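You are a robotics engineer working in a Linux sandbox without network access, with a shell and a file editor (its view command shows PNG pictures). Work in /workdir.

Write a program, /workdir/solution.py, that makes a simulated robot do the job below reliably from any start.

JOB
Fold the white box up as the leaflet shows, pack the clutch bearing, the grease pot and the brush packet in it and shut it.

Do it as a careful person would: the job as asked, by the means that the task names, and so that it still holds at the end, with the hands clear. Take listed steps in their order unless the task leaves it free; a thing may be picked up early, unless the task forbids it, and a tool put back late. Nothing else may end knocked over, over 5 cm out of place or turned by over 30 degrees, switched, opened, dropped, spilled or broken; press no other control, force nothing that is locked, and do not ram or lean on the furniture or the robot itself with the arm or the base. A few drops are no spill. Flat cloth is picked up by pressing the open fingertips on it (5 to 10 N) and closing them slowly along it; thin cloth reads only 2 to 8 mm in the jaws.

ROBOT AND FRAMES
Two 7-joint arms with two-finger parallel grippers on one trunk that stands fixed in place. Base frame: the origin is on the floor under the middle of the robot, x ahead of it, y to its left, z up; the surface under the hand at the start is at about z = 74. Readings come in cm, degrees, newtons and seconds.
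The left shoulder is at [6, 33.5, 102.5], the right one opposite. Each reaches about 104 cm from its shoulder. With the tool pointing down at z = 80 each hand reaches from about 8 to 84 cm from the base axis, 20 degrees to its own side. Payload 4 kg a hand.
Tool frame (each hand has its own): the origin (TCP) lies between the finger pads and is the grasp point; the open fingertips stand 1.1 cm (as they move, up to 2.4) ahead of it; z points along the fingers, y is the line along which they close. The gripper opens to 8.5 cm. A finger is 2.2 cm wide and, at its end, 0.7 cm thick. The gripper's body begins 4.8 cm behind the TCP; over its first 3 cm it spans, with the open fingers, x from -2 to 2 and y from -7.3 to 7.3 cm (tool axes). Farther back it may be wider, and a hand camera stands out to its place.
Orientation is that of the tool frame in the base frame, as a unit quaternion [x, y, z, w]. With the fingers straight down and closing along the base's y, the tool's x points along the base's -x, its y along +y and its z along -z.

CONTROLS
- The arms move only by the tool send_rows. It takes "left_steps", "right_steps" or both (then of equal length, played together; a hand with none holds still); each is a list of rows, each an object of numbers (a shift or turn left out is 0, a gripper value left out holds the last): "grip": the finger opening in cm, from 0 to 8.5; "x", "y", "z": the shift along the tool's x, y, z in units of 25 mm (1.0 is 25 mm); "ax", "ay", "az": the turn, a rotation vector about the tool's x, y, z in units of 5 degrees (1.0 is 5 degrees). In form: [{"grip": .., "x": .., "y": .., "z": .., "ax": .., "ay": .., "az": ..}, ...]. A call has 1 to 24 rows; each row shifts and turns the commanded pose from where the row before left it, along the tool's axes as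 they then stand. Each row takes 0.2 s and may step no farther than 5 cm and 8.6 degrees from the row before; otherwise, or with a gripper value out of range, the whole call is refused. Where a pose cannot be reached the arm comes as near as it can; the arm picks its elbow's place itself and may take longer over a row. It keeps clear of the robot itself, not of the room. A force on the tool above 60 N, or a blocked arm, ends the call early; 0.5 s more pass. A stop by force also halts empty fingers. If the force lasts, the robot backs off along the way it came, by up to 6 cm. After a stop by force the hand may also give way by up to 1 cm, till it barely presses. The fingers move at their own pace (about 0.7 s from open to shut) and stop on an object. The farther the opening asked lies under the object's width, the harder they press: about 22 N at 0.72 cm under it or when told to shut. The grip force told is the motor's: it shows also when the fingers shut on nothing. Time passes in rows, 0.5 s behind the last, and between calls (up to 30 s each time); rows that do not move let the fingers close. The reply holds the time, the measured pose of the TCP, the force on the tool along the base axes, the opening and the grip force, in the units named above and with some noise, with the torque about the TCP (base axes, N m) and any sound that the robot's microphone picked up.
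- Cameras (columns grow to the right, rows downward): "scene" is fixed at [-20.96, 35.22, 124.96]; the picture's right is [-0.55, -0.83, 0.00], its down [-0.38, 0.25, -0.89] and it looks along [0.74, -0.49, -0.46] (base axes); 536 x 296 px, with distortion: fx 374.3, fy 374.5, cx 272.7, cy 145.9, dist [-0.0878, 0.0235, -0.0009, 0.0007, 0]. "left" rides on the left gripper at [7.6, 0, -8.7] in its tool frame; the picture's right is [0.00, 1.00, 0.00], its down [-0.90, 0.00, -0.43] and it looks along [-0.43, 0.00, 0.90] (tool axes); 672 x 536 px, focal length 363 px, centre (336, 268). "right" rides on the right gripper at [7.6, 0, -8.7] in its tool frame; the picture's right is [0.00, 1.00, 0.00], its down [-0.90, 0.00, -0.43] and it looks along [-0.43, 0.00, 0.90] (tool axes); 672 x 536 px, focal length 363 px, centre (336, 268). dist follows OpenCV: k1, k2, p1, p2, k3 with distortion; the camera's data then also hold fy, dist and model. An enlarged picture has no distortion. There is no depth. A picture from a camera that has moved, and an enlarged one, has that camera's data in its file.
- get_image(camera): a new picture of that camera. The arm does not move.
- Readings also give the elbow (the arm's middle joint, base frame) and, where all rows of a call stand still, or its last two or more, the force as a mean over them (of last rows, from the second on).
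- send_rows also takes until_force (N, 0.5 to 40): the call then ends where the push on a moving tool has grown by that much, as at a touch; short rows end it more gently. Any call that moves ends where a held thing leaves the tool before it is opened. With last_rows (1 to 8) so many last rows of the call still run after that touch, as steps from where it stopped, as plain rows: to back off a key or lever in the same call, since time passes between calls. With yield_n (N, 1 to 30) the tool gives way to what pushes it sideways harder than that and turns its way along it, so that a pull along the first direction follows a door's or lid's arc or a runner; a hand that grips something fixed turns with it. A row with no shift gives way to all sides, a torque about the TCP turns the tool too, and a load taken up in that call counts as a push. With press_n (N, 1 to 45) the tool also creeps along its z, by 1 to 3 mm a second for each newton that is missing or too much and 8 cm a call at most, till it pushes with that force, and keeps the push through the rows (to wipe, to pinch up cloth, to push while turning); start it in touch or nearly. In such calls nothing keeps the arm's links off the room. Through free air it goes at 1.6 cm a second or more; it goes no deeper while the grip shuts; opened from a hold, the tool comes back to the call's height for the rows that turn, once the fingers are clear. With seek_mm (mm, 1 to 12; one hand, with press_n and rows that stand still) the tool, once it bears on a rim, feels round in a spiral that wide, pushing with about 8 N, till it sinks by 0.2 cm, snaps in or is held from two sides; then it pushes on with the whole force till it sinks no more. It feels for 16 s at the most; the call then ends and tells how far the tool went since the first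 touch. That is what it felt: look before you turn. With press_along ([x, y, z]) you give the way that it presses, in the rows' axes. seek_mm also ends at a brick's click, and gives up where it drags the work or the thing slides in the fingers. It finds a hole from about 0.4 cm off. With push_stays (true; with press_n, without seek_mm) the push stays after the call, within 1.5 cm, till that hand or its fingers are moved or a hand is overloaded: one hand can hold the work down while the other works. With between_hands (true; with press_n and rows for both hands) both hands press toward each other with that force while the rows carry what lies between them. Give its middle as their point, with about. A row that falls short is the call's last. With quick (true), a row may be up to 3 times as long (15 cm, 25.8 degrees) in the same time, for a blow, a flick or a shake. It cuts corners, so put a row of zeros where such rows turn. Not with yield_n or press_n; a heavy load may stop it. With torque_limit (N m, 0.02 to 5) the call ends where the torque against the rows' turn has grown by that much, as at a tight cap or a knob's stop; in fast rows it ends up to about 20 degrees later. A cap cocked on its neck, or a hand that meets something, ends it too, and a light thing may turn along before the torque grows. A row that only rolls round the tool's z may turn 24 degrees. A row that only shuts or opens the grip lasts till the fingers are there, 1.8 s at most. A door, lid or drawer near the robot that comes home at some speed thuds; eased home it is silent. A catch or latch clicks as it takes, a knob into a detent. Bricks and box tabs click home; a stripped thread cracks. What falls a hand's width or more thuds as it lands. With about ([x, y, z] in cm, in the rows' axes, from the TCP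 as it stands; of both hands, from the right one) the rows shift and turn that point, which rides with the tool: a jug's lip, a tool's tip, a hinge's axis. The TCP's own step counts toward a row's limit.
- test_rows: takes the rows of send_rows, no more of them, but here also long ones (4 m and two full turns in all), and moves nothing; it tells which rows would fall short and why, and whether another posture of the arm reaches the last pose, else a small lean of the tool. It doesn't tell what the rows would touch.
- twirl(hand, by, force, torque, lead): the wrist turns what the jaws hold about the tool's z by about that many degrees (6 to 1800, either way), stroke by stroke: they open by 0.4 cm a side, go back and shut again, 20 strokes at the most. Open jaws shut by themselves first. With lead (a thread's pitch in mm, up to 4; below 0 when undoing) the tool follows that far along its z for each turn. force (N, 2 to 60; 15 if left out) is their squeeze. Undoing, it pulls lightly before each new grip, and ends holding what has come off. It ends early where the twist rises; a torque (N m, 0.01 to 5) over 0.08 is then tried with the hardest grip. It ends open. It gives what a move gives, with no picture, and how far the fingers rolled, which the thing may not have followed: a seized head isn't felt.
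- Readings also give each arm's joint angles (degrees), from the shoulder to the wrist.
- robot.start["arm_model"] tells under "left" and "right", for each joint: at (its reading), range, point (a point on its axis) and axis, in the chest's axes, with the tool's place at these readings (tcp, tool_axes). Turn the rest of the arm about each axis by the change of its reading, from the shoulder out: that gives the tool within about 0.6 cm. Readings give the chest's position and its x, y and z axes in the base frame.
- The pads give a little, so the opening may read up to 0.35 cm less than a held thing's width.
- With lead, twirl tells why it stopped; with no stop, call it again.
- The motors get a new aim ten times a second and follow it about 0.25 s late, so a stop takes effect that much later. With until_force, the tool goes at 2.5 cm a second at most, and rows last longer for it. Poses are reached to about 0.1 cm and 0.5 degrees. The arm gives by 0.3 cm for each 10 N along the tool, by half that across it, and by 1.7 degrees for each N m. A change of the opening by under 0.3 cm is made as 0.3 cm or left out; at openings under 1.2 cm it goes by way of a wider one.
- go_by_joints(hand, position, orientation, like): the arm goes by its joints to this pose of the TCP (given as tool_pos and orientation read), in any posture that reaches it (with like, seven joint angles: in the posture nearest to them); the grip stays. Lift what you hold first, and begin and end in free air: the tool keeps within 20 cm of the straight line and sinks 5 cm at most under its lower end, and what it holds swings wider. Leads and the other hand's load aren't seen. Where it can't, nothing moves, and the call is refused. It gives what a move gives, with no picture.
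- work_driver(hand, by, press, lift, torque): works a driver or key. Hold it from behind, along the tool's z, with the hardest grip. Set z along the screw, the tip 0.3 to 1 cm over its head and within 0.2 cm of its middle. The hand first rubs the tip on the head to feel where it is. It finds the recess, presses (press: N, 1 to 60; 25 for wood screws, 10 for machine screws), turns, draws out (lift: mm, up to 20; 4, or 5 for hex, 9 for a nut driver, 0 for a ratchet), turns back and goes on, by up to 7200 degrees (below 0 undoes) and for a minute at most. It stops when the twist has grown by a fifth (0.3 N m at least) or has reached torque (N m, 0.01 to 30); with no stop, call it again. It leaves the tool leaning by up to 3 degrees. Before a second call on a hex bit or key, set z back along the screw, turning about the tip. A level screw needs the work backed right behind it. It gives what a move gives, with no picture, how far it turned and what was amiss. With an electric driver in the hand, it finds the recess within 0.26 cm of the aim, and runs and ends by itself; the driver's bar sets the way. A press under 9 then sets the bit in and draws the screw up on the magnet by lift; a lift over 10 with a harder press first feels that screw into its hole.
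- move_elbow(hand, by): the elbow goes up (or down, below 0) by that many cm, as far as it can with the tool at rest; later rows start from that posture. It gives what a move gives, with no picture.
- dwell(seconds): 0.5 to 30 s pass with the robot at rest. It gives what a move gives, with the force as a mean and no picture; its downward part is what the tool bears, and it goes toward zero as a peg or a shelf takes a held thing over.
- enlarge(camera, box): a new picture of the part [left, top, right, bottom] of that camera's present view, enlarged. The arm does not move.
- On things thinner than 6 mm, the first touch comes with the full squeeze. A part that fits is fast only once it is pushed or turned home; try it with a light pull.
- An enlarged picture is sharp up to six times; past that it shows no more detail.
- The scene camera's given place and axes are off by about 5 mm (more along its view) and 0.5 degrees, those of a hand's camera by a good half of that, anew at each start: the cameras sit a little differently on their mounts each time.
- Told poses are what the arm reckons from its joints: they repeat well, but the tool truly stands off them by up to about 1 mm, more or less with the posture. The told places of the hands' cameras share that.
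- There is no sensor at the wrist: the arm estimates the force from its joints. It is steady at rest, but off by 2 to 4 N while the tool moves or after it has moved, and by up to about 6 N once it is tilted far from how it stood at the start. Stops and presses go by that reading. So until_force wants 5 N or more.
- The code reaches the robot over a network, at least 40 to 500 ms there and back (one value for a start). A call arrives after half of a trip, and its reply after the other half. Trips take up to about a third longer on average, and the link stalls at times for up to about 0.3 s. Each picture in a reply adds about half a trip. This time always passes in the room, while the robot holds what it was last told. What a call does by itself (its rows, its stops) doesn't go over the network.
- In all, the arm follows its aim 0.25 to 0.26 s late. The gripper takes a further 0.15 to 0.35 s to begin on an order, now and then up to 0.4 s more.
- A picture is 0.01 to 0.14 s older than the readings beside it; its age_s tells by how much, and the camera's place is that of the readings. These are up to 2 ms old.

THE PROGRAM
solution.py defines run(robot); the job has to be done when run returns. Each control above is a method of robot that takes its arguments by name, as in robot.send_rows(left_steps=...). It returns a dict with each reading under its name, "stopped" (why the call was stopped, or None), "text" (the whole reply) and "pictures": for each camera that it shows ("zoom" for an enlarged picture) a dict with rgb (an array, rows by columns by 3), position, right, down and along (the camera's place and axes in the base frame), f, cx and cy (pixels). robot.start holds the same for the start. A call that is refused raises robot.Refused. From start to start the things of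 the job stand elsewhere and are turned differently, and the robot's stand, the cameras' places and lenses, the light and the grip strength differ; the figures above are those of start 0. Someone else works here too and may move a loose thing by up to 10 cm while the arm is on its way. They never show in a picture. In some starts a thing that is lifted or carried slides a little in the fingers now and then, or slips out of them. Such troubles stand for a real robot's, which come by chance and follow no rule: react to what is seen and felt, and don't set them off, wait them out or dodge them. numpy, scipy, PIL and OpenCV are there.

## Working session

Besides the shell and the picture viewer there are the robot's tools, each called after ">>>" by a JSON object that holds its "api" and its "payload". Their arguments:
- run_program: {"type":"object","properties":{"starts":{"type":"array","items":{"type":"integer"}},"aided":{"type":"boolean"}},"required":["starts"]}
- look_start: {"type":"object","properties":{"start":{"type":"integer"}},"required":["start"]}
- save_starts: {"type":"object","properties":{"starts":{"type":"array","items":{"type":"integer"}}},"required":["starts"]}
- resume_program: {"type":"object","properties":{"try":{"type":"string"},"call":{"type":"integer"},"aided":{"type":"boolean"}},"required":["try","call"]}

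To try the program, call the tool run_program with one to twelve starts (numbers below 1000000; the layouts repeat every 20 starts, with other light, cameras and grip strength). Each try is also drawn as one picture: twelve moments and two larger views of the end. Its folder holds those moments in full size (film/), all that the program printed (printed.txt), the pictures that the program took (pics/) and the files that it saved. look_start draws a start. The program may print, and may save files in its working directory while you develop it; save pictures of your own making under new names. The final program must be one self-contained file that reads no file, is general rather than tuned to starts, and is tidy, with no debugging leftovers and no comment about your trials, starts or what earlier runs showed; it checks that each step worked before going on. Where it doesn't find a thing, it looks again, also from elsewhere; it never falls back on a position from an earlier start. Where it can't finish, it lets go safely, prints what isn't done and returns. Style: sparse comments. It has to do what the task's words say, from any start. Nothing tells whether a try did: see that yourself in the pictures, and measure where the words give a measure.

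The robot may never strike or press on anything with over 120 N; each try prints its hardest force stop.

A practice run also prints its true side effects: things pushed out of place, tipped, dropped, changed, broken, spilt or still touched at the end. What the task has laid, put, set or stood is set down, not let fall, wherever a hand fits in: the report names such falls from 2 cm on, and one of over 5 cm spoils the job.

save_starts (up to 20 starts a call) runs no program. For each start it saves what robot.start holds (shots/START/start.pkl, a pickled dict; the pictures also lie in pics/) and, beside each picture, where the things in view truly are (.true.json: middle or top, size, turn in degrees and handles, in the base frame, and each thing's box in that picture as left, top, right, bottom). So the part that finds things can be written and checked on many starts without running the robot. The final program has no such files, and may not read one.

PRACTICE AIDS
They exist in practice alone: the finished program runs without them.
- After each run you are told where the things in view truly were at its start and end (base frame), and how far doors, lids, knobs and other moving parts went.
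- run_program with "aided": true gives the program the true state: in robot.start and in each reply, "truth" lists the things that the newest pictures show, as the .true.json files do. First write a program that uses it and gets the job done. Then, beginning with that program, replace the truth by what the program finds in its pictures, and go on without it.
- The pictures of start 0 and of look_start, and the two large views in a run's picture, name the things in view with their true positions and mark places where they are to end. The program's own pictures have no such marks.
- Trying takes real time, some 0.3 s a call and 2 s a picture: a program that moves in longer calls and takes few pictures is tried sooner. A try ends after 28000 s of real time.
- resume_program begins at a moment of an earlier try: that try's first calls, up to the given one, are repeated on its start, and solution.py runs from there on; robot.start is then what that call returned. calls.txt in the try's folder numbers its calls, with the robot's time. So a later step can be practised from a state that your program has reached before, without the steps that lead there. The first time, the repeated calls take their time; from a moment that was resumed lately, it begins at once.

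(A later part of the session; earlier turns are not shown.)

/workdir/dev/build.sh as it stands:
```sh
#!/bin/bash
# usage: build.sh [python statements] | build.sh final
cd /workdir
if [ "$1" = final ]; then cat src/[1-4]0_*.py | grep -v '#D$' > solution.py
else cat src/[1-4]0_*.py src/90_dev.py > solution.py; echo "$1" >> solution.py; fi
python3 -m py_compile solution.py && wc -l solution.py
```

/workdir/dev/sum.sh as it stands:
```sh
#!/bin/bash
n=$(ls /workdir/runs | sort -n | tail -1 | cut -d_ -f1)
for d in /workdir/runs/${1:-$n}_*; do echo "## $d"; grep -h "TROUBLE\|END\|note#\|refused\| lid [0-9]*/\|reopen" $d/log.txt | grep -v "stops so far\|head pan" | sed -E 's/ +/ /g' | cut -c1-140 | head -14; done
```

>>> {"api": "run_program", "payload": {"starts": [916,1225,203,814], "aided": true}}

```text
start 916: the program crashed; ended at 21 s after 7 calls; force stops 0; side effects: none; picture: runs/056_start916/film.png
truly, at the start (base frame, cm): white box middle [37.0, -25.9, 74.1], turned -78.0 degrees; clutch bearing middle [32.8, 1.6, 74.9], turned -63.0 degrees; white box inside top [37.1, -25.9, 74.3], turned -78.0 degrees; grease pot middle [40.6, 2.7, 74.9], turned 86.0 degrees; brush packet middle [49.7, 2.4, 74.9], turned 14.0 degrees; box leaflet middle [60.0, -58.5, 87.3], turned -91.0 degrees; white box right back ear middle [49.0, -33.3, 74.1], turned to 0.0 degrees (shut 90.0, open 0.0); white box right lid wing middle [58.7, -30.2, 74.1], turned to 0.0 degrees (shut 90.0, open 0.0); white box right side middle [39.0, -35.4, 74.1], turned to 0.0 degrees (shut 90.0, open 0.0); white box left back ear middle [44.9, -14.2, 74.1], turned to 0.0 degrees (shut 90.0, open 0.0); white box left lid wing middle [55.0, -13.0, 74.1], turned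 to 0.0 degrees (shut 90.0, open 0.0); white box back wall middle [47.0, -23.7, 74.1], turned to -0.0 degrees (shut 90.0, open 0.0); white box lid middle [56.5, -21.7, 74.1], turned to 0.0 degrees (shut 90.0, open 0.0); white box left side middle [34.9, -16.3, 74.1], turned to 0.0 degrees (shut 90.0, open 0.0); red t-shirt middle [59.1, 32.9, 79.3], its own corners (two of the hem, then the upper outer ends) [[68.5, 30.2, 74.2], [63.7, 32.1, 74.1], [68.9, 41.1, 75.3], [66.9, 37.7, 74.4]], the middle of its top edge [56.6, 32.7, 83.3], 11% lying open; white box right front ear middle [28.8, -37.6, 74.1], turned to -0.0 degrees (shut 90.0, open 0.0)
truly, at the end (base frame, cm): white box middle [37.0, -25.9, 74.1], turned -78.0 degrees; clutch bearing middle [32.8, 1.6, 74.9], turned -63.0 degrees; white box inside top [37.1, -25.9, 74.3], turned -78.0 degrees; grease pot middle [40.6, 2.7, 74.9], turned 86.0 degrees; brush packet middle [49.7, 2.4, 74.9], turned 14.0 degrees; box leaflet middle [60.0, -58.5, 87.3], turned -91.0 degrees; white box right back ear middle [49.0, -33.3, 74.1], turned to 0.0 degrees (shut 90.0, open 0.0); white box right side middle [39.0, -35.4, 74.1], turned to 0.0 degrees (shut 90.0, open 0.0); white box left back ear middle [44.9, -14.2, 74.1], turned to 0.0 degrees (shut 90.0, open 0.0); white box right lid wing middle [58.7, -30.2, 74.1], turned to 0.0 degrees (shut 90.0, open 0.0); white box left lid wing middle [55.0, -13.0, 74.1], turned to 0.0 degrees (shut 90.0, open 0.0); white box right front ear middle [28.8, -37.6, 74.1], turned to -0.0 degrees (shut 90.0, open 0.0); red t-shirt middle [59.1, 32.9, 79.3], its own corners (two of the hem, then the upper outer ends) [[68.5, 30.2, 74.2], [63.7, 32.1, 74.1], [68.9, 41.1, 75.3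], [66.9, 37.7, 74.4]], the middle of its top edge [56.6, 32.7, 83.3], 11% lying open; white box back wall middle [47.0, -23.7, 74.1], turned to -0.0 degrees (shut 90.0, open 0.0)
truly, parts that move: white box right back ear turns from 90 (shut) to 0 (open) degrees: 0 at the start, 0 to 0 on the way, 0 at the end; white box right lid wing turns from 90 (shut) to 0 (open) degrees: 0 at the start, 0 to 0 on the way, 0 at the end; white box right side turns from 90 (shut) to 0 (open) degrees: 0 at the start, 0 to 0 on the way, 0 at the end; white box left back ear turns from 90 (shut) to 0 (open) degrees: 0 at the start, 0 to 0 on the way, 0 at the end; white box left lid wing turns from 90 (shut) to 0 (open) degrees: 0 at the start, 0 to 0 on the way, 0 at the end; white box back wall turns from 90 (shut) to 0 (open) degrees: -0 at the start, -0 to -0 on the way, -0 at the end; white box lid turns from 90 (shut) to 0 (open) degrees: 0 at the start, 0 to 0 on the way, 0 at the end; white box left side turns from 90 (shut) to 0 (open) degrees: 0 at the start, 0 to 0 on the way, 0 at the end
Traceback (most recent call last):
  File "solution.py", line 1069, in run
    if begin(job, number, text, skip): continue  #D
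       ~~~~~^^^^^^^^^^^^^^^^^^^^^^^^^
  File "solution.py", line 1131, in begin
    pickle.dump(dict(job={k: v for k, v in job.__dict__.items() if k not in ('robot', 'last')}, n=job.robot.n, number=number), open('step%02d.pkl' % number, 'wb'))
    ~~~~~~~~~~~^^^^^^^^^^^^^^^^^^^^^^^^^^^^^^^^^^^^^^^^^^^^^^^^^^^^^^^^^^^^^^^^^^^^^^^^^^^^^^^^^^^^^^^^^^^^^^^^^^^^^^^^^^^^^^^^^^^^^^^^^^^^^^^^^^^^^^^^^^^^^^^^^^^^
_pickle.PicklingError: Can't pickle <class '<run_path>.View'>: import of module '<run_path>' failed

start 1225: the program crashed; ended at 21 s after 7 calls; force stops 0; side effects: none; picture: runs/056_start1225/film.png
truly, at the start (base frame, cm): white box middle [50.3, -0.1, 74.1], turned -69.0 degrees; clutch bearing middle [42.5, 24.4, 74.9], turned -94.0 degrees; white box inside top [50.5, -0.1, 74.3], turned -69.0 degrees; grease pot middle [52.2, 21.6, 74.9], turned 123.0 degrees; brush packet middle [62.1, 22.9, 74.9], turned 20.0 degrees; white box front wall middle [40.7, -3.8, 74.1], turned to -0.0 degrees (shut 90.0, open 0.0); white box right front ear middle [44.0, -12.9, 74.1], turned to -0.0 degrees (shut 90.0, open 0.0); white box wall top middle [38.4, -4.6, 74.1], turned to 0.0 degrees (shut 90.0, open 0.0); white box right side middle [53.8, -9.3, 74.1], turned to 0.0 degrees (shut 90.0, open 0.0); white box inner wall middle [36.2, -5.5, 74.1], turned to 0.0 degrees (shut 90.0, open 0.0); white box left front ear middle [37.1, 5.3, 74.1], turned to -0.0 degrees (shut 90.0, open 0.0); white box left side middle [46.9, 9.0, 74.1], turned to 0.0 degrees (shut 90.0, open 0.0); red t-shirt middle [69.1, 53.0, 79.3], its own corners (two of the hem, then the upper outer ends) [[78.5, 50.2, 74.2], [73.7, 52.1, 74.1], [78.9, 61.1, 75.3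], [76.9, 57.7, 74.4]], the middle of its top edge [66.6, 52.7, 83.3], 11% lying open; white box back wall middle [59.9, 3.5, 74.1], turned to -0.0 degrees (shut 90.0, open 0.0); white box right back ear middle [63.3, -5.6, 74.1], turned to 0.0 degrees (shut 90.0, open 0.0); white box left back ear middle [56.4, 12.6, 74.1], turned to 0.0 degrees (shut 90.0, open 0.0)
truly, at the end (base frame, cm): white box middle [50.3, -0.1, 74.1], turned -69.0 degrees; clutch bearing middle [42.5, 24.4, 74.9], turned -94.0 degrees; white box inside top [50.5, -0.1, 74.3], turned -69.0 degrees; grease pot middle [52.2, 21.6, 74.9], turned 123.0 degrees; brush packet middle [62.1, 22.9, 74.9], turned 20.0 degrees; white box front wall middle [40.7, -3.8, 74.1], turned to -0.0 degrees (shut 90.0, open 0.0); white box right front ear middle [44.0, -12.9, 74.1], turned to -0.0 degrees (shut 90.0, open 0.0); white box wall top middle [38.4, -4.6, 74.1], turned to 0.0 degrees (shut 90.0, open 0.0); white box right side middle [53.8, -9.3, 74.1], turned to 0.0 degrees (shut 90.0, open 0.0); white box inner wall middle [36.2, -5.5, 74.1], turned to 0.0 degrees (shut 90.0, open 0.0); white box left front ear middle [37.1, 5.3, 74.1], turned to -0.0 degrees (shut 90.0, open 0.0); white box left side middle [46.9, 9.0, 74.1], turned to 0.0 degrees (shut 90.0, open 0.0); white box back wall middle [59.9, 3.5, 74.1], turned to -0.0 degrees (shut 90.0, open 0.0); red t-shirt middle [69.1, 53.0, 79.3], its own corners (two of the hem, then the upper outer ends) [[78.5, 50.2, 74.2], [73.7, 52.1, 74.1], [78.9, 61.1, 75.3], [76.9, 57.7, 74.4]], the middle of its top edge [66.6, 52.7, 83.3], 11% lying open; white box right back ear middle [63.3, -5.6, 74.1], turned to 0.0 degrees (shut 90.0, open 0.0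); white box left back ear middle [56.4, 12.6, 74.1], turned to 0.0 degrees (shut 90.0, open 0.0)
truly, parts that move: white box front wall turns from 90 (shut) to 0 (open) degrees: -0 at the start, -0 to -0 on the way, -0 at the end; white box right front ear turns from 90 (shut) to 0 (open) degrees: -0 at the start, -0 to -0 on the way, -0 at the end; white box wall top turns from 90 (shut) to 0 (open) degrees: 0 at the start, 0 to 0 on the way, 0 at the end; white box right side turns from 90 (shut) to 0 (open) degrees: 0 at the start, 0 to 0 on the way, 0 at the end; white box inner wall turns from 90 (shut) to 0 (open) degrees: 0 at the start, 0 to 0 on the way, 0 at the end; white box left front ear turns from 90 (shut) to 0 (open) degrees: -0 at the start, -0 to -0 on the way, -0 at the end; white box left side turns from 90 (shut) to 0 (open) degrees: 0 at the start, 0 to 0 on the way, 0 at the end; white box back wall turns from 90 (shut) to 0 (open) degrees: -0 at the start, -0 to -0 on the way, -0 at the end
Traceback (most recent call last):
  File "solution.py", line 1069, in run
    if begin(job, number, text, skip): continue  #D
       ~~~~~^^^^^^^^^^^^^^^^^^^^^^^^^
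  File "solution.py", line 1131, in begin
    pickle.dump(dict(job={k: v for k, v in job.__dict__.items() if k not in ('robot', 'last')}, n=job.robot.n, number=number), open('step%02d.pkl' % number, 'wb'))
    ~~~~~~~~~~~^^^^^^^^^^^^^^^^^^^^^^^^^^^^^^^^^^^^^^^^^^^^^^^^^^^^^^^^^^^^^^^^^^^^^^^^^^^^^^^^^^^^^^^^^^^^^^^^^^^^^^^^^^^^^^^^^^^^^^^^^^^^^^^^^^^^^^^^^^^^^^^^^^^^
_pickle.PicklingError: Can't pickle <class '<run_path>.View'>: import of module '<run_path>' failed

start 203: the program crashed; ended at 22 s after 7 calls; force stops 0; side effects: none; picture: runs/056_start203/film.png
truly, at the start (base frame, cm): white box middle [39.9, -20.8, 74.1], turned -78.0 degrees; clutch bearing middle [32.6, 4.5, 74.9], turned -89.0 degrees; white box inside top [40.0, -20.8, 74.3], turned -78.0 degrees; grease pot middle [43.4, 2.1, 74.9], turned 73.0 degrees; brush packet middle [50.6, 1.4, 74.9], turned -24.0 degrees; red t-shirt middle [59.1, 32.9, 79.3], its own corners (two of the hem, then the upper outer ends) [[68.5, 30.2, 74.2], [63.7, 32.1, 74.1], [68.9, 41.1, 75.3], [66.9, 37.7, 74.4]], the middle of its top edge [56.6, 32.7, 83.3], 11% lying open; white box right side middle [42.0, -30.4, 74.1], turned to 0.0 degrees (shut 90.0, open 0.0); white box right back ear middle [51.9, -28.2, 74.1], turned to 0.0 degrees (shut 90.0, open 0.0); box leaflet middle [64.7, -55.6, 87.3], turned -90.0 degrees; white box right front ear middle [31.7, -32.6, 74.1], turned to -0.0 degrees (shut 90.0, open 0.0); white box right lid wing middle [61.6, -25.1, 74.1], turned to 0.0 degrees (shut 90.0, open 0.0); white box back wall middle [49.9, -18.6, 74.1], turned to -0.0 degrees (shut 90.0, open 0.0); white box left lid wing middle [57.8, -7.9, 74.1], turned to 0.0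 degrees (shut 90.0, open 0.0); white box left back ear middle [47.7, -9.1, 74.1], turned to 0.0 degrees (shut 90.0, open 0.0); white box front wall middle [29.8, -23.0, 74.1], turned to -0.0 degrees (shut 90.0, open 0.0); white box lid middle [59.4, -16.5, 74.1], turned to 0.0 degrees (shut 90.0, open 0.0)
truly, at the end (base frame, cm): white box middle [39.9, -20.8, 74.1], turned -78.0 degrees; clutch bearing middle [32.6, 4.5, 74.9], turned -89.0 degrees; white box inside top [40.0, -20.8, 74.3], turned -78.0 degrees; grease pot middle [43.4, 2.1, 74.9], turned 73.0 degrees; brush packet middle [50.6, 1.4, 74.9], turned -24.0 degrees; red t-shirt middle [59.1, 32.9, 79.3], its own corners (two of the hem, then the upper outer ends) [[68.5, 30.2, 74.2], [63.7, 32.1, 74.1], [68.9, 41.1, 75.3], [66.9, 37.7, 74.4]], the middle of its top edge [56.6, 32.7, 83.3], 11% lying open; box leaflet middle [64.7, -55.6, 87.3], turned -90.0 degrees; white box right side middle [42.0, -30.4, 74.1], turned to 0.0 degrees (shut 90.0, open 0.0); white box right back ear middle [51.9, -28.2, 74.1], turned to 0.0 degrees (shut 90.0, open 0.0); white box right front ear middle [31.7, -32.6, 74.1], turned to -0.0 degrees (shut 90.0, open 0.0); white box right lid wing middle [61.6, -25.1, 74.1], turned to 0.0 degrees (shut 90.0, open 0.0); white box back wall middle [49.9, -18.6, 74.1], turned to -0.0 degrees (shut 90.0, open 0.0); white box front wall middle [29.8, -23.0, 74.1], turned to -0.0 degrees (shut 90.0, open 0.0); white box lid middle [59.4, -16.5, 74.1], turned to 0.0 degrees (shut 90.0, open 0.0)
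truly, parts that move: white box right side turns from 90 (shut) to 0 (open) degrees: 0 at the start, 0 to 0 on the way, 0 at the end; white box right back ear turns from 90 (shut) to 0 (open) degrees: 0 at the start, 0 to 0 on the way, 0 at the end; white box right front ear turns from 90 (shut) to 0 (open) degrees: -0 at the start, -0 to -0 on the way, -0 at the end; white box right lid wing turns from 90 (shut) to 0 (open) degrees: 0 at the start, 0 to 0 on the way, 0 at the end; white box back wall turns from 90 (shut) to 0 (open) degrees: -0 at the start, -0 to -0 on the way, -0 at the end; white box left lid wing turns from 90 (shut) to 0 (open) degrees: 0 at the start, 0 to 0 on the way, 0 at the end; white box left back ear turns from 90 (shut) to 0 (open) degrees: 0 at the start, 0 to 0 on the way, 0 at the end; white box front wall turns from 90 (shut) to 0 (open) degrees: -0 at the start, -0 to -0 on the way, -0 at the end
Traceback (most recent call last):
  File "solution.py", line 1069, in run
    if begin(job, number, text, skip): continue  #D
       ~~~~~^^^^^^^^^^^^^^^^^^^^^^^^^
  File "solution.py", line 1131, in begin
    pickle.dump(dict(job={k: v for k, v in job.__dict__.items() if k not in ('robot', 'last')}, n=job.robot.n, number=number), open('step%02d.pkl' % number, 'wb'))
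    ~~~~~~~~~~~^^^^^^^^^^^^^^^^^^^^^^^^^^^^^^^^^^^^^^^^^^^^^^^^^^^^^^^^^^^^^^^^^^^^^^^^^^^^^^^^^^^^^^^^^^^^^^^^^^^^^^^^^^^^^^^^^^^^^^^^^^^^^^^^^^^^^^^^^^^^^^^^^^^^
_pickle.PicklingError: Can't pickle <class '<run_path>.View'>: import of module '<run_path>' failed

start 814: the program crashed; ended at 22 s after 7 calls; force stops 0; side effects: none; picture: runs/056_start814/film.png
truly, at the start (base frame, cm): white box middle [46.1, 0.1, 74.1], turned -92.0 degrees; clutch bearing middle [38.1, 23.7, 74.9], turned -54.0 degrees; white box inside top [46.3, 0.1, 74.3], turned -92.0 degrees; grease pot middle [46.5, 22.3, 74.9], turned 89.0 degrees; brush packet middle [57.1, 21.8, 74.9], turned 11.0 degrees; white box right back ear middle [56.0, -10.0, 74.1], turned to 0.0 degrees (shut 90.0, open 0.0); white box right side middle [45.8, -9.7, 74.1], turned to 0.0 degrees (shut 90.0, open 0.0); white box back wall middle [56.4, -0.2, 74.1], turned to -0.0 degrees (shut 90.0, open 0.0); white box right lid wing middle [66.2, -9.3, 74.1], turned to 0.0 degrees (shut 90.0, open 0.0); white box right front ear middle [35.4, -9.4, 74.1], turned to -0.0 degrees (shut 90.0, open 0.0); white box lid middle [66.1, -0.5, 74.1], turned to 0.0 degrees (shut 90.0, open 0.0); red t-shirt middle [64.1, 52.9, 79.3], its own corners (two of the hem, then the upper outer ends) [[73.6, 50.2, 74.2], [68.7, 52.0, 74.1], [73.9, 61.1, 75.3], [71.9, 57.7, 74.4]], the middle of its top edge [61.6, 52.7, 83.3], 11% lying open; box leaflet middle [67.0, -37.5, 87.3], turned -83.0 degrees; white box front wall middle [35.8, 0.4, 74.1], turned to -0.0 degrees (shut 90.0, open 0.0); white box left back ear middle [56.6, 9.5, 74.1], turned to 0.0 degrees (shut 90.0, open 0.0); white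 box wall top middle [33.4, 0.4, 74.1], turned to 0.0 degrees (shut 90.0, open 0.0)
truly, at the end (base frame, cm): white box middle [46.1, 0.1, 74.1], turned -92.0 degrees; clutch bearing middle [38.1, 23.7, 74.9], turned -54.0 degrees; white box inside top [46.3, 0.1, 74.3], turned -92.0 degrees; grease pot middle [46.5, 22.3, 74.9], turned 89.0 degrees; brush packet middle [57.1, 21.8, 74.9], turned 11.0 degrees; red t-shirt middle [64.1, 52.9, 79.3], its own corners (two of the hem, then the upper outer ends) [[73.6, 50.2, 74.2], [68.7, 52.0, 74.1], [73.9, 61.1, 75.3], [71.9, 57.7, 74.4]], the middle of its top edge [61.6, 52.7, 83.3], 11% lying open; white box right side middle [45.8, -9.7, 74.1], turned to 0.0 degrees (shut 90.0, open 0.0); white box right back ear middle [56.0, -10.0, 74.1], turned to 0.0 degrees (shut 90.0, open 0.0); white box right front ear middle [35.4, -9.4, 74.1], turned to -0.0 degrees (shut 90.0, open 0.0); white box back wall middle [56.4, -0.2, 74.1], turned to -0.0 degrees (shut 90.0, open 0.0); white box front wall middle [35.8, 0.4, 74.1], turned to -0.0 degrees (shut 90.0, open 0.0); white box right lid wing middle [66.2, -9.3, 74.1], turned to 0.0 degrees (shut 90.0, open 0.0); box leaflet middle [67.0, -37.5, 87.3], turned -83.0 degrees; white box wall top middle [33.4, 0.4, 74.1], turned to 0.0 degrees (shut 90.0, open 0.0); white box inner wall middle [31.0, 0.5, 74.1], turned to 0.0 degrees (shut 90.0, open 0.0); white box lid middle [66.1, -0.5, 74.1], turned to 0.0 degrees (shut 90.0, open 0.0)
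truly, parts that move: white box right back ear turns from 90 (shut) to 0 (open) degrees: 0 at the start, 0 to 0 on the way, 0 at the end; white box right side turns from 90 (shut) to 0 (open) degrees: 0 at the start, 0 to 0 on the way, 0 at the end; white box back wall turns from 90 (shut) to 0 (open) degrees: -0 at the start, -0 to -0 on the way, -0 at the end; white box right lid wing turns from 90 (shut) to 0 (open) degrees: 0 at the start, 0 to 0 on the way, 0 at the end; white box right front ear turns from 90 (shut) to 0 (open) degrees: -0 at the start, -0 to -0 on the way, -0 at the end; white box lid turns from 90 (shut) to 0 (open) degrees: 0 at the start, 0 to 0 on the way, 0 at the end; white box front wall turns from 90 (shut) to 0 (open) degrees: -0 at the start, -0 to -0 on the way, -0 at the end; white box left back ear turns from 90 (shut) to 0 (open) degrees: 0 at the start, 0 to 0 on the way, 0 at the end
Traceback (most recent call last):
  File "solution.py", line 1069, in run
    if begin(job, number, text, skip): continue  #D
       ~~~~~^^^^^^^^^^^^^^^^^^^^^^^^^
  File "solution.py", line 1131, in begin
    pickle.dump(dict(job={k: v for k, v in job.__dict__.items() if k not in ('robot', 'last')}, n=job.robot.n, number=number), open('step%02d.pkl' % number, 'wb'))
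    ~~~~~~~~~~~^^^^^^^^^^^^^^^^^^^^^^^^^^^^^^^^^^^^^^^^^^^^^^^^^^^^^^^^^^^^^^^^^^^^^^^^^^^^^^^^^^^^^^^^^^^^^^^^^^^^^^^^^^^^^^^^^^^^^^^^^^^^^^^^^^^^^^^^^^^^^^^^^^^^
_pickle.PicklingError: Can't pickle <class '<run_path>.View'>: import of module '<run_path>' failed
```

```bash
cd /workdir && sed -i "s/('robot', 'last')/('robot', 'last', 'surveyed')/" src/90_dev.py && dev/build.sh "RETRIES, STOP, RESUME = 5, 99, None"
```

```text
1136 solution.py
```

>>> {"api": "run_program", "payload": {"starts": [916,203,814], "aided": true}}

```text
start 916: the program ran to its end; ended at 606 s after 299 calls; force stops 0; side effects: none; picture: runs/057_start916/film.png
truly, at the start (base frame, cm): white box middle [37.0, -25.9, 74.1], turned -78.0 degrees; clutch bearing middle [32.8, 1.6, 74.9], turned -63.0 degrees; white box inside top [37.1, -25.9, 74.3], turned -78.0 degrees; grease pot middle [40.6, 2.7, 74.9], turned 86.0 degrees; brush packet middle [49.7, 2.4, 74.9], turned 14.0 degrees; box leaflet middle [60.0, -58.5, 87.3], turned -91.0 degrees; white box right back ear middle [49.0, -33.3, 74.1], turned to 0.0 degrees (shut 90.0, open 0.0); white box right lid wing middle [58.7, -30.2, 74.1], turned to 0.0 degrees (shut 90.0, open 0.0); white box right side middle [39.0, -35.4, 74.1], turned to 0.0 degrees (shut 90.0, open 0.0); white box left back ear middle [44.9, -14.2, 74.1], turned to 0.0 degrees (shut 90.0, open 0.0); white box left lid wing middle [55.0, -13.0, 74.1], turned to 0.0 degrees (shut 90.0, open 0.0); white box back wall middle [47.0, -23.7, 74.1], turned to -0.0 degrees (shut 90.0, open 0.0); white box lid middle [56.5, -21.7, 74.1], turned to 0.0 degrees (shut 90.0, open 0.0); white box left side middle [34.9, -16.3, 74.1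], turned to 0.0 degrees (shut 90.0, open 0.0); red t-shirt middle [59.1, 32.9, 79.3], its own corners (two of the hem, then the upper outer ends) [[68.5, 30.2, 74.2], [63.7, 32.1, 74.1], [68.9, 41.1, 75.3], [66.9, 37.7, 74.4]], the middle of its top edge [56.6, 32.7, 83.3], 11% lying open; white box right front ear middle [28.8, -37.6, 74.1], turned to -0.0 degrees (shut 90.0, open 0.0)
truly, at the end (base frame, cm): white box right lid wing middle [40.0, -7.2, 76.6], turned to 87.2 degrees (shut 90.0, open 0.0); white box left lid wing middle [39.6, 7.3, 76.6], turned to 87.3 degrees (shut 90.0, open 0.0); white box right side middle [39.8, -7.6, 76.3], turned to 89.3 degrees (shut 90.0, open 0.0); white box left side middle [39.4, 7.7, 76.3], turned to 89.3 degrees (shut 90.0, open 0.0); white box lid middle [40.0, 0.1, 78.2], turned to 90.3 degrees (shut 90.0, open 0.0); white box wall top middle [31.7, -0.1, 78.4], turned to 80.9 degrees (shut 90.0, open 0.0); white box back wall middle [47.7, 0.3, 76.3], turned to 90.6 degrees (shut 90.0, open 0.0); white box lid flap middle [32.7, -0.1, 76.5], turned to 97.7 degrees (shut 90.0, open 0.0); white box inner wall middle [32.1, -0.1, 76.4], turned to 98.0 degrees (shut 90.0, open 0.0); white box front wall middle [31.4, -0.2, 76.3], turned to 89.4 degrees (shut 90.0, open 0.0); red t-shirt middle [59.1, 32.9, 79.3], its own corners (two of the hem, then the upper outer ends) [[68.5, 30.2, 74.2], [63.7, 32.1, 74.1], [68.9, 41.1, 75.3], [66.9, 37.7, 74.4]], the middle of its top edge [56.6, 32.7, 83.3], 11% lying open
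truly, parts that move: white box right back ear turns from 90 (shut) to 0 (open) degrees: 0 at the start, -62.8 to 147.3 on the way, 90 at the end; white box right lid wing turns from 90 (shut) to 0 (open) degrees: 0 at the start, 0 to 94.6 on the way, 87.2 at the end; white box right side turns from 90 (shut) to 0 (open) degrees: 0 at the start, 0 to 155.6 on the way, 89.3 at the end; white box left back ear turns from 90 (shut) to 0 (open) degrees: 0 at the start, -49.4 to 147.7 on the way, 90 at the end; white box left lid wing turns from 90 (shut) to 0 (open) degrees: 0 at the start, 0 to 111.6 on the way, 87.3 at the end; white box back wall turns from 90 (shut) to 0 (open) degrees: -0 at the start, -0.2 to 90.6 on the way, 90.6 at the end; white box lid turns from 90 (shut) to 0 (open) degrees: 0 at the start, -14.8 to 90.3 on the way, 90.3 at the end; white box left side turns from 90 (shut) to 0 (open) degrees: 0 at the start, 0 to 151.7 on the way, 89.3 at the end
The box is folded, packed and shut.

start 203: the program ran to its end; ended at 632 s after 287 calls; force stops 0; side effects: none; picture: runs/057_start203/film.png
truly, at the start (base frame, cm): white box middle [39.9, -20.8, 74.1], turned -78.0 degrees; clutch bearing middle [32.6, 4.5, 74.9], turned -89.0 degrees; white box inside top [40.0, -20.8, 74.3], turned -78.0 degrees; grease pot middle [43.4, 2.1, 74.9], turned 73.0 degrees; brush packet middle [50.6, 1.4, 74.9], turned -24.0 degrees; red t-shirt middle [59.1, 32.9, 79.3], its own corners (two of the hem, then the upper outer ends) [[68.5, 30.2, 74.2], [63.7, 32.1, 74.1], [68.9, 41.1, 75.3], [66.9, 37.7, 74.4]], the middle of its top edge [56.6, 32.7, 83.3], 11% lying open; white box right side middle [42.0, -30.4, 74.1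], turned to 0.0 degrees (shut 90.0, open 0.0); white box right back ear middle [51.9, -28.2, 74.1], turned to 0.0 degrees (shut 90.0, open 0.0); box leaflet middle [64.7, -55.6, 87.3], turned -90.0 degrees; white box right front ear middle [31.7, -32.6, 74.1], turned to -0.0 degrees (shut 90.0, open 0.0); white box right lid wing middle [61.6, -25.1, 74.1], turned to 0.0 degrees (shut 90.0, open 0.0); white box back wall middle [49.9, -18.6, 74.1], turned to -0.0 degrees (shut 90.0, open 0.0); white box left lid wing middle [57.8, -7.9, 74.1], turned to 0.0 degrees (shut 90.0, open 0.0); white box left back ear middle [47.7, -9.1, 74.1], turned to 0.0 degrees (shut 90.0, open 0.0); white box front wall middle [29.8, -23.0, 74.1], turned to -0.0 degrees (shut 90.0, open 0.0); white box lid middle [59.4, -16.5, 74.1], turned to 0.0 degrees (shut 90.0, open 0.0)
truly, at the end (base frame, cm): white box inside top [39.3, -0.8, 74.3], turned -90.0 degrees; white box right lid wing middle [39.3, -8.0, 76.5], turned to 87.4 degrees (shut 90.0, open 0.0); white box right side middle [39.1, -8.4, 76.3], turned to 89.9 degrees (shut 90.0, open 0.0); white box left lid wing middle [39.4, 6.5, 76.5], turned to 87.3 degrees (shut 90.0, open 0.0); white box left side middle [39.2, 6.9, 76.3], turned to 89.4 degrees (shut 90.0, open 0.0); white box lid middle [39.6, -0.8, 78.1], turned to 91.0 degrees (shut 90.0, open 0.0); white box back wall middle [47.3, -0.8, 76.3], turned to 90.6 degrees (shut 90.0, open 0.0); white box wall top middle [31.3, -0.7, 78.4], turned to 82.7 degrees (shut 90.0, open 0.0); white box lid flap middle [32.3, -0.7, 76.3], turned to 99.5 degrees (shut 90.0, open 0.0); white box inner wall middle [31.6, -0.7, 76.4], turned to 96.2 degrees (shut 90.0, open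 0.0); white box front wall middle [30.9, -0.7, 76.3], turned to 89.3 degrees (shut 90.0, open 0.0); red t-shirt middle [59.1, 32.9, 79.3], its own corners (two of the hem, then the upper outer ends) [[68.5, 30.2, 74.2], [63.7, 32.1, 74.1], [68.9, 41.1, 75.3], [66.9, 37.7, 74.4]], the middle of its top edge [56.6, 32.7, 83.3], 11% lying open
truly, parts that move: white box right side turns from 90 (shut) to 0 (open) degrees: 0 at the start, 0 to 154.4 on the way, 89.9 at the end; white box right back ear turns from 90 (shut) to 0 (open) degrees: 0 at the start, -58.7 to 147.6 on the way, 90 at the end; white box right front ear turns from 90 (shut) to 0 (open) degrees: -0 at the start, -58.8 to 144 on the way, 89.5 at the end; white box right lid wing turns from 90 (shut) to 0 (open) degrees: 0 at the start, 0 to 104.6 on the way, 87.4 at the end; white box back wall turns from 90 (shut) to 0 (open) degrees: -0 at the start, -0.1 to 90.6 on the way, 90.6 at the end; white box left lid wing turns from 90 (shut) to 0 (open) degrees: 0 at the start, 0 to 93.2 on the way, 87.3 at the end; white box left back ear turns from 90 (shut) to 0 (open) degrees: 0 at the start, -60.5 to 148.1 on the way, 90 at the end; white box front wall turns from 90 (shut) to 0 (open) degrees: -0 at the start, -0 to 90.4 on the way, 89.3 at the end
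The box is folded, packed and shut.

start 814: the program ran to its end; ended at 691 s after 314 calls; force stops 0; side effects: none; picture: runs/057_start814/film.png
truly, at the start (base frame, cm): white box middle [46.1, 0.1, 74.1], turned -92.0 degrees; clutch bearing middle [38.1, 23.7, 74.9], turned -54.0 degrees; white box inside top [46.3, 0.1, 74.3], turned -92.0 degrees; grease pot middle [46.5, 22.3, 74.9], turned 89.0 degrees; brush packet middle [57.1, 21.8, 74.9], turned 11.0 degrees; white box right back ear middle [56.0, -10.0, 74.1], turned to 0.0 degrees (shut 90.0, open 0.0); white box right side middle [45.8, -9.7, 74.1], turned to 0.0 degrees (shut 90.0, open 0.0); white box back wall middle [56.4, -0.2, 74.1], turned to -0.0 degrees (shut 90.0, open 0.0); white box right lid wing middle [66.2, -9.3, 74.1], turned to 0.0 degrees (shut 90.0, open 0.0); white box right front ear middle [35.4, -9.4, 74.1], turned to -0.0 degrees (shut 90.0, open 0.0); white box lid middle [66.1, -0.5, 74.1], turned to 0.0 degrees (shut 90.0, open 0.0); red t-shirt middle [64.1, 52.9, 79.3], its own corners (two of the hem, then the upper outer ends) [[73.6, 50.2, 74.2], [68.7, 52.0, 74.1], [73.9, 61.1, 75.3], [71.9, 57.7, 74.4]], the middle of its top edge [61.6, 52.7, 83.3], 11% lying open; box leaflet middle [67.0, -37.5, 87.3], turned -83.0 degrees; white box front wall middle [35.8, 0.4, 74.1], turned to -0.0 degrees (shut 90.0, open 0.0); white box left back ear middle [56.6, 9.5, 74.1], turned to 0.0 degrees (shut 90.0, open 0.0); white box wall top middle [33.4, 0.4, 74.1], turned to 0.0 degrees (shut 90.0, open 0.0)
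truly, at the end (base frame, cm): white box inside top [39.8, 11.9, 74.3], turned -87.0 degrees; white box left lid wing middle [39.5, 19.2, 76.5], turned to 87.3 degrees (shut 90.0, open 0.0); white box right lid wing middle [40.2, 4.7, 76.5], turned to 87.3 degrees (shut 90.0, open 0.0); white box left side middle [39.3, 19.6, 76.3], turned to 89.2 degrees (shut 90.0, open 0.0); white box right side middle [40.0, 4.3, 76.3], turned to 89.4 degrees (shut 90.0, open 0.0); white box lid middle [40.1, 12.0, 78.1], turned to 91.2 degrees (shut 90.0, open 0.0); white box wall top middle [31.8, 11.6, 78.4], turned to 81.3 degrees (shut 90.0, open 0.0); white box back wall middle [47.8, 12.3, 76.3], turned to 90.6 degrees (shut 90.0, open 0.0); white box lid flap middle [32.8, 11.6, 76.2], turned to 99.6 degrees (shut 90.0, open 0.0); white box inner wall middle [32.2, 11.6, 76.4], turned to 97.6 degrees (shut 90.0, open 0.0); white box front wall middle [31.5, 11.6, 76.3], turned to 89.4 degrees (shut 90.0, open 0.0); red t-shirt middle [64.1, 52.9, 79.3], its own corners (two of the hem, then the upper outer ends) [[73.6, 50.2, 74.2], [68.7, 52.0, 74.1], [73.9, 61.1, 75.3], [71.9, 57.7, 74.4]], the middle of its top edge [61.6, 52.7, 83.3], 11% lying open; box leaflet middle [67.0, -37.5, 87.3], turned -83.0 degrees
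truly, parts that move: white box right back ear turns from 90 (shut) to 0 (open) degrees: 0 at the start, -34.5 to 146.7 on the way, 90 at the end; white box right side turns from 90 (shut) to 0 (open) degrees: 0 at the start, 0 to 148 on the way, 89.4 at the end; white box back wall turns from 90 (shut) to 0 (open) degrees: -0 at the start, -0.4 to 90.6 on the way, 90.6 at the end; white box right lid wing turns from 90 (shut) to 0 (open) degrees: 0 at the start, 0 to 94.6 on the way, 87.3 at the end; white box right front ear turns from 90 (shut) to 0 (open) degrees: -0 at the start, -34.5 to 149.9 on the way, 89.5 at the end; white box lid turns from 90 (shut) to 0 (open) degrees: 0 at the start, -13 to 91.2 on the way, 91.2 at the end; white box front wall turns from 90 (shut) to 0 (open) degrees: -0 at the start, -0 to 90.2 on the way, 89.4 at the end; white box left back ear turns from 90 (shut) to 0 (open) degrees: 0 at the start, -64.3 to 147 on the way, 90 at the end
Trying to stand a side up: the left side did not stay up.
The box is folded, packed and shut.
```

```bash
cd /workdir; sh dev/sum.sh; for d in runs/057_*; do echo $d; grep -E "^[0-9]+ (in|arc) |TROUBLE" $d/log.txt | sed -E 's/ +/ /g' | cut -c1-110; done
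```

```text
## /workdir/runs/057_start203
631 see#287 [ 0.07 -0.09 -0.24] sh 0.61 lid 92/91 LLW 88/87 RLW 88/87 
631 END BW=91 LBE=90 LFE=90 LLW=87 LS=89 lid=91 RBE=90 RFE=90 RLW=87 RS=90 WT=83 box[-0.1 0.1]0
## /workdir/runs/057_start814
187 TROUBLE the left side did not stay up L[4.9 5.7 14.1] F[-0 -0 0] R[0.1 -2.4 0.2] F[-6 -7 44] RBE=-16 RFE=-16 RS=88 box[-0.1 0.1]-1
690 see#314 [ 0.1 -0.23 -0.32] sh 0.52 lid 91/91 LLW 75/87 RLW 88/87 
690 see#314 far [ 0.1 -0.25 -0.29] sh 0.49 lid 92/91 LLW 88/87 RLW 88/87 
690 see#314 far [-0.05 3.37 -0.6 ] sh 0.42 lid 92/91 LLW 88/87 RLW 0/87 
690 END BW=91 LBE=90 LFE=90 LLW=87 LS=89 lid=91 RBE=90 RFE=90 RLW=87 RS=89 WT=81 box[-0.1 0.2]0
## /workdir/runs/057_start916
313 reopen 2.60 2.73 L[-7.0 -0.0 1.6] F[-5 1 5] FW=91 IW=63 WT=84 box[-0.1 0.0]-0
606 see#299 [ 0.11 -0.06 -0.31] sh 0.63 lid 91/90 LLW 88/87 RLW 88/87 
606 END BW=91 LBE=90 LFE=90 LLW=87 LS=89 lid=90 RBE=90 RFE=90 RLW=87 RS=89 WT=81 box[-0.1 0.1]0
runs/057_start203
114 in -1 R[0.1 12.4 0.1] F[2 13 5] box[0.0 0.1]-0
116 in 2.91 R[0.0 12.2 0.1] F[1 27 5] box[0.0 0.1]-0
120 arc R[0.1 10.6 3.5] F[3 9 5] RS=54 box[0.1 -0.0]-0
163 in -1 L[0.1 12.3 0.0] F[2 11 -1] box[0.0 0.0]-0
164 in 3.00 L[0.1 12.2 0.0] F[1 26 3] box[0.0 0.0]-0
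169 arc L[0.1 10.5 3.4] F[0 9 4] LS=54 RS=92 box[0.1 -0.1]-0
274 in L[-18.3 -0.3 0.2] F[-12 3 3] box[0.1 -0.0]-0
358 in -1 R[20.0 11.2 0.1] F[-0 12 4] box[0.0 0.1]-0
359 in 2.98 R[20.0 11.0 0.1] F[-3 28 8] box[0.0 0.1]-0
363 arc R[20.0 9.8 2.8] F[1 9 2] LS=90 RLW=51 RS=90 box[0.0 0.1]-0
395 in -1 L[20.1 11.1 0.0] F[-1 12 4] box[0.0 0.1]-0
396 in 3.00 L[20.1 11.0 0.0] F[-3 24 8] box[0.0 0.1]-0
400 arc L[20.1 9.9 2.5] F[0 9 2] LLW=46 LS=90 RLW=52 RS=90 box[0.1 -0.0]-0
435 in 0 L[31.6 0.1 0.3] F[14 -2 -2] box[0.0 0.1]-0
436 in 2.85 L[31.3 0.1 0.9] F[25 -4 1] box[0.0 0.1]-0
440 arc L[29.9 0.1 3.0] F[7 -0 2] LLW=50 LS=90 LF=57 RLW=52 RS=90 box[0.0 0.1]-0
runs/057_start814
110 in -1 R[-0.0 12.3 0.0] F[-0 11 3] box[-0.1 -0.1]0
111 in 3.00 R[0.1 12.0 0.0] F[-2 23 7] box[0.0 -0.3]0
116 arc R[-0.1 9.9 3.3] F[0 -0 -0] RS=17 box[0.0 -0.4]0
159 in 0 L[-0.1 12.3 0.0] F[-1 14 4] box[0.0 0.1]-0
160 in 2.92 L[-0.0 10.2 0.3] F[-0 -2 6] box[0.0 -0.0]-0
165 arc L[-0.0 9.9 3.4] F[0 -0 -0] RS=88 box[0.0 0.1]-0
187 TROUBLE the left side did not stay up L[4.9 5.7 14.1] F[-0 -0 0] R[0.1 -2.4 0.2] F[-6 -7 44] RBE=-16 RFE=-
219 in -0 L[0.0 12.4 0.0] F[1 16 2] box[-0.1 0.1]0
220 in 2.50 L[0.0 12.3 0.0] F[1 25 4] box[-0.1 0.1]0
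225 arc L[0.1 10.4 3.6] F[-1 10 6] LS=58 RS=88 box[-0.1 0.1]0
331 in L[-18.3 -0.5 0.2] F[-13 0 6] box[0.1 -0.0]-0
421 in -0 R[20.0 11.1 0.0] F[-2 11 5] box[-0.1 0.0]-0
422 in 3.00 R[20.2 10.9 0.0] F[-5 23 8] box[0.0 0.0]1
427 arc R[20.1 9.2 2.5] F[0 -0 -0] LS=90 RLW=13 RS=90 box[0.0 0.0]1
459 in -1 L[19.9 11.1 0.0] F[-1 10 2] box[0.1 0.0]0
461 in 3.00 L[19.9 10.9 0.0] F[-2 23 4] box[0.1 0.0]0
465 arc L[20.0 9.2 2.6] F[-0 -1 -0] LLW=14 LS=90 RLW=50 RS=90 box[0.1 -0.1]0
498 in -1 L[31.5 0.0 0.3] F[12 -3 1] box[0.0 -0.0]0
500 in 2.93 L[31.2 0.0 1.0] F[23 -4 4] box[0.0 -0.0]0
504 arc L[29.9 0.0 3.0] F[6 -2 4] LLW=50 LS=90 LF=57 RLW=50 RS=90 box[0.0 -0.0]0
runs/057_start916
124 in -0 R[0.0 12.4 0.0] F[2 13 4] box[-0.1 0.1]-0
126 in 2.88 R[0.1 12.2 0.0] F[1 28 8] box[-0.1 0.1]-0
130 arc R[0.1 10.5 3.5] F[0 9 7] RS=55 box[0.0 -0.0]-0
171 in -0 L[0.0 12.3 0.0] F[-1 11 4] box[0.1 -0.1]0
173 in 3.00 L[0.0 12.1 0.0] F[-1 26 5] box[0.1 -0.1]0
177 arc L[0.0 10.5 3.3] F[-1 10 4] LS=52 RS=93 box[0.1 -0.2]0
273 in L[-18.3 -0.3 0.2] F[-14 -1 6] box[0.1 0.1]-0
358 in 0 R[20.0 11.1 0.0] F[-1 11 0] box[-0.0 0.1]-0
359 in 3.00 R[20.0 11.0 0.0] F[-3 24 4] box[0.1 0.0]1
363 arc R[20.1 9.9 2.5] F[0 7 2] LS=90 RLW=46 RS=90 box[0.1 0.0]1
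393 in 0 L[20.1 11.2 0.0] F[-1 11 5] box[0.0 0.1]0
394 in 3.00 L[20.1 11.0 0.0] F[-3 24 5] box[0.0 0.1]0
398 arc L[20.0 9.9 2.5] F[-1 9 3] LLW=48 LS=90 RLW=50 RS=90 box[0.0 0.1]0
429 in -1 L[31.6 0.0 0.3] F[12 -2 0] box[0.1 0.2]-0
431 in 3.00 L[31.3 0.0 0.9] F[24 -4 3] box[0.1 0.2]-0
435 arc L[30.0 0.0 3.0] F[4 -1 3] LLW=51 LS=90 LF=58 RLW=50 RS=90 box[0.1 0.2]-0
```

```bash
cd /workdir && ls pics tmp | head -40; ls runs
```

```text
pics:

tmp:
a.png
b.png
lay.py
ls.py
scenes0.png
scenes1.png
t12.txt
002_start0
003_start0
004_start4
005_start4
006_start4
007_start4
008_start4
009_start4
010_start4
011_start4
012_start14
013_start14
014_start14
015_start0
015_start14
015_start4
016_start14
017_start14
018_start14
019_start14
020_start14
021_start14
022_start14
023_start14
024_start14
025_start14
026_start14
027_start14
028_start14
029_start14
030_start14
031_start14
032_start14
033_start14
034_start14
035_start14
036_start16
037_start18
037_start6
038_start16
039_start16
040_start16
041_start16
042_start16
043_start16
044_start16
045_start14
045_start6
045_start8
046_start14
047_start14
048_start12
048_start2
048_start8
049_start2
050_start8
051_start8
052_start0
052_start1
052_start11
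052_start3
052_start4
052_start5
052_start7
052_start9
053_start28
053_start30
053_start33
053_start34
053_start35
053_start37
053_start38
053_start39
055_start1018
055_start102
055_start1121
055_start1225
055_start203
055_start304
055_start406
055_start508
055_start610
055_start712
055_start814
055_start916
056_start1225
056_start203
056_start814
056_start916
057_start203
057_start814
057_start916
```

View /workdir/runs/057_start814/film.png

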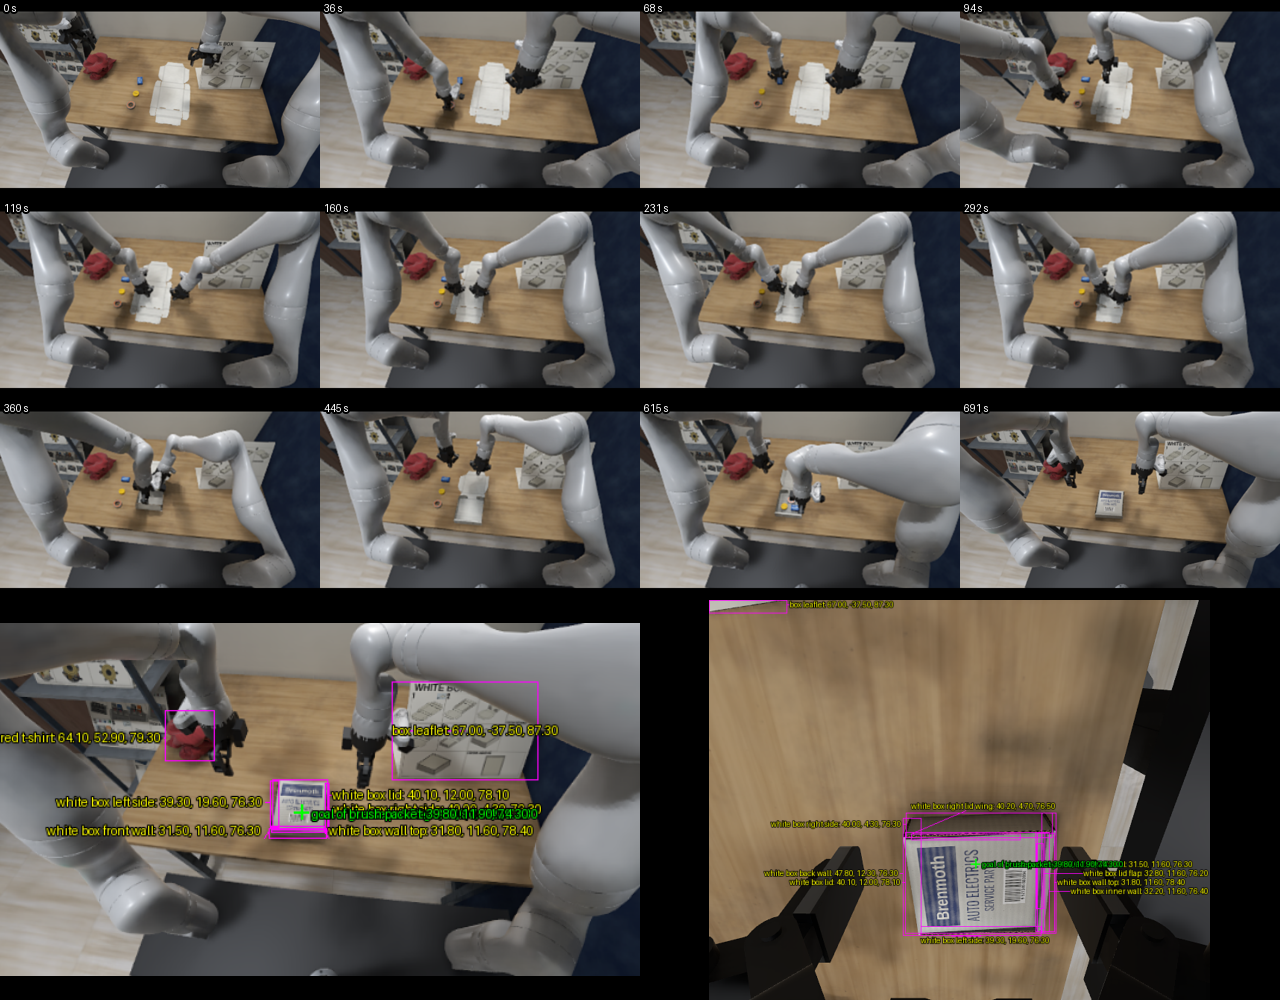

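```bash
cd /workdir && ls runs/002_start0 runs/002_start0/pics runs/003_start0 dev 2>/dev/null | tr '\n' ' '; python3 - <<'E'
from PIL import Image
W=Image.new('RGB',(1344,536))
for i,f in enumerate(('runs/055_start916/pics/002_right.png','runs/055_start406/pics/002_right.png')):
    W.paste(Image.open(f).rotate(180),(672*i,0))
W.save('tmp/a.png')
E
```

```text
dev: base.py brief.sh build.sh cases.pkl e1.py e2.py e3.py e4.py e5.py final_1.py key.sh lib.py log.sh old ov.py reg.py s8_retry.pkl sheet.py src_048 src_055 sum.sh t1.py t10.py t11.py t12.py t13.py t14.py t2.py t3.py t4.py t5.py t6.py t7.py t8.py t9.py vis.py  runs/002_start0: calls.txt film.png printed.txt solution.py  runs/003_start0: calls.txt film.png printed.txt solution.py 
```

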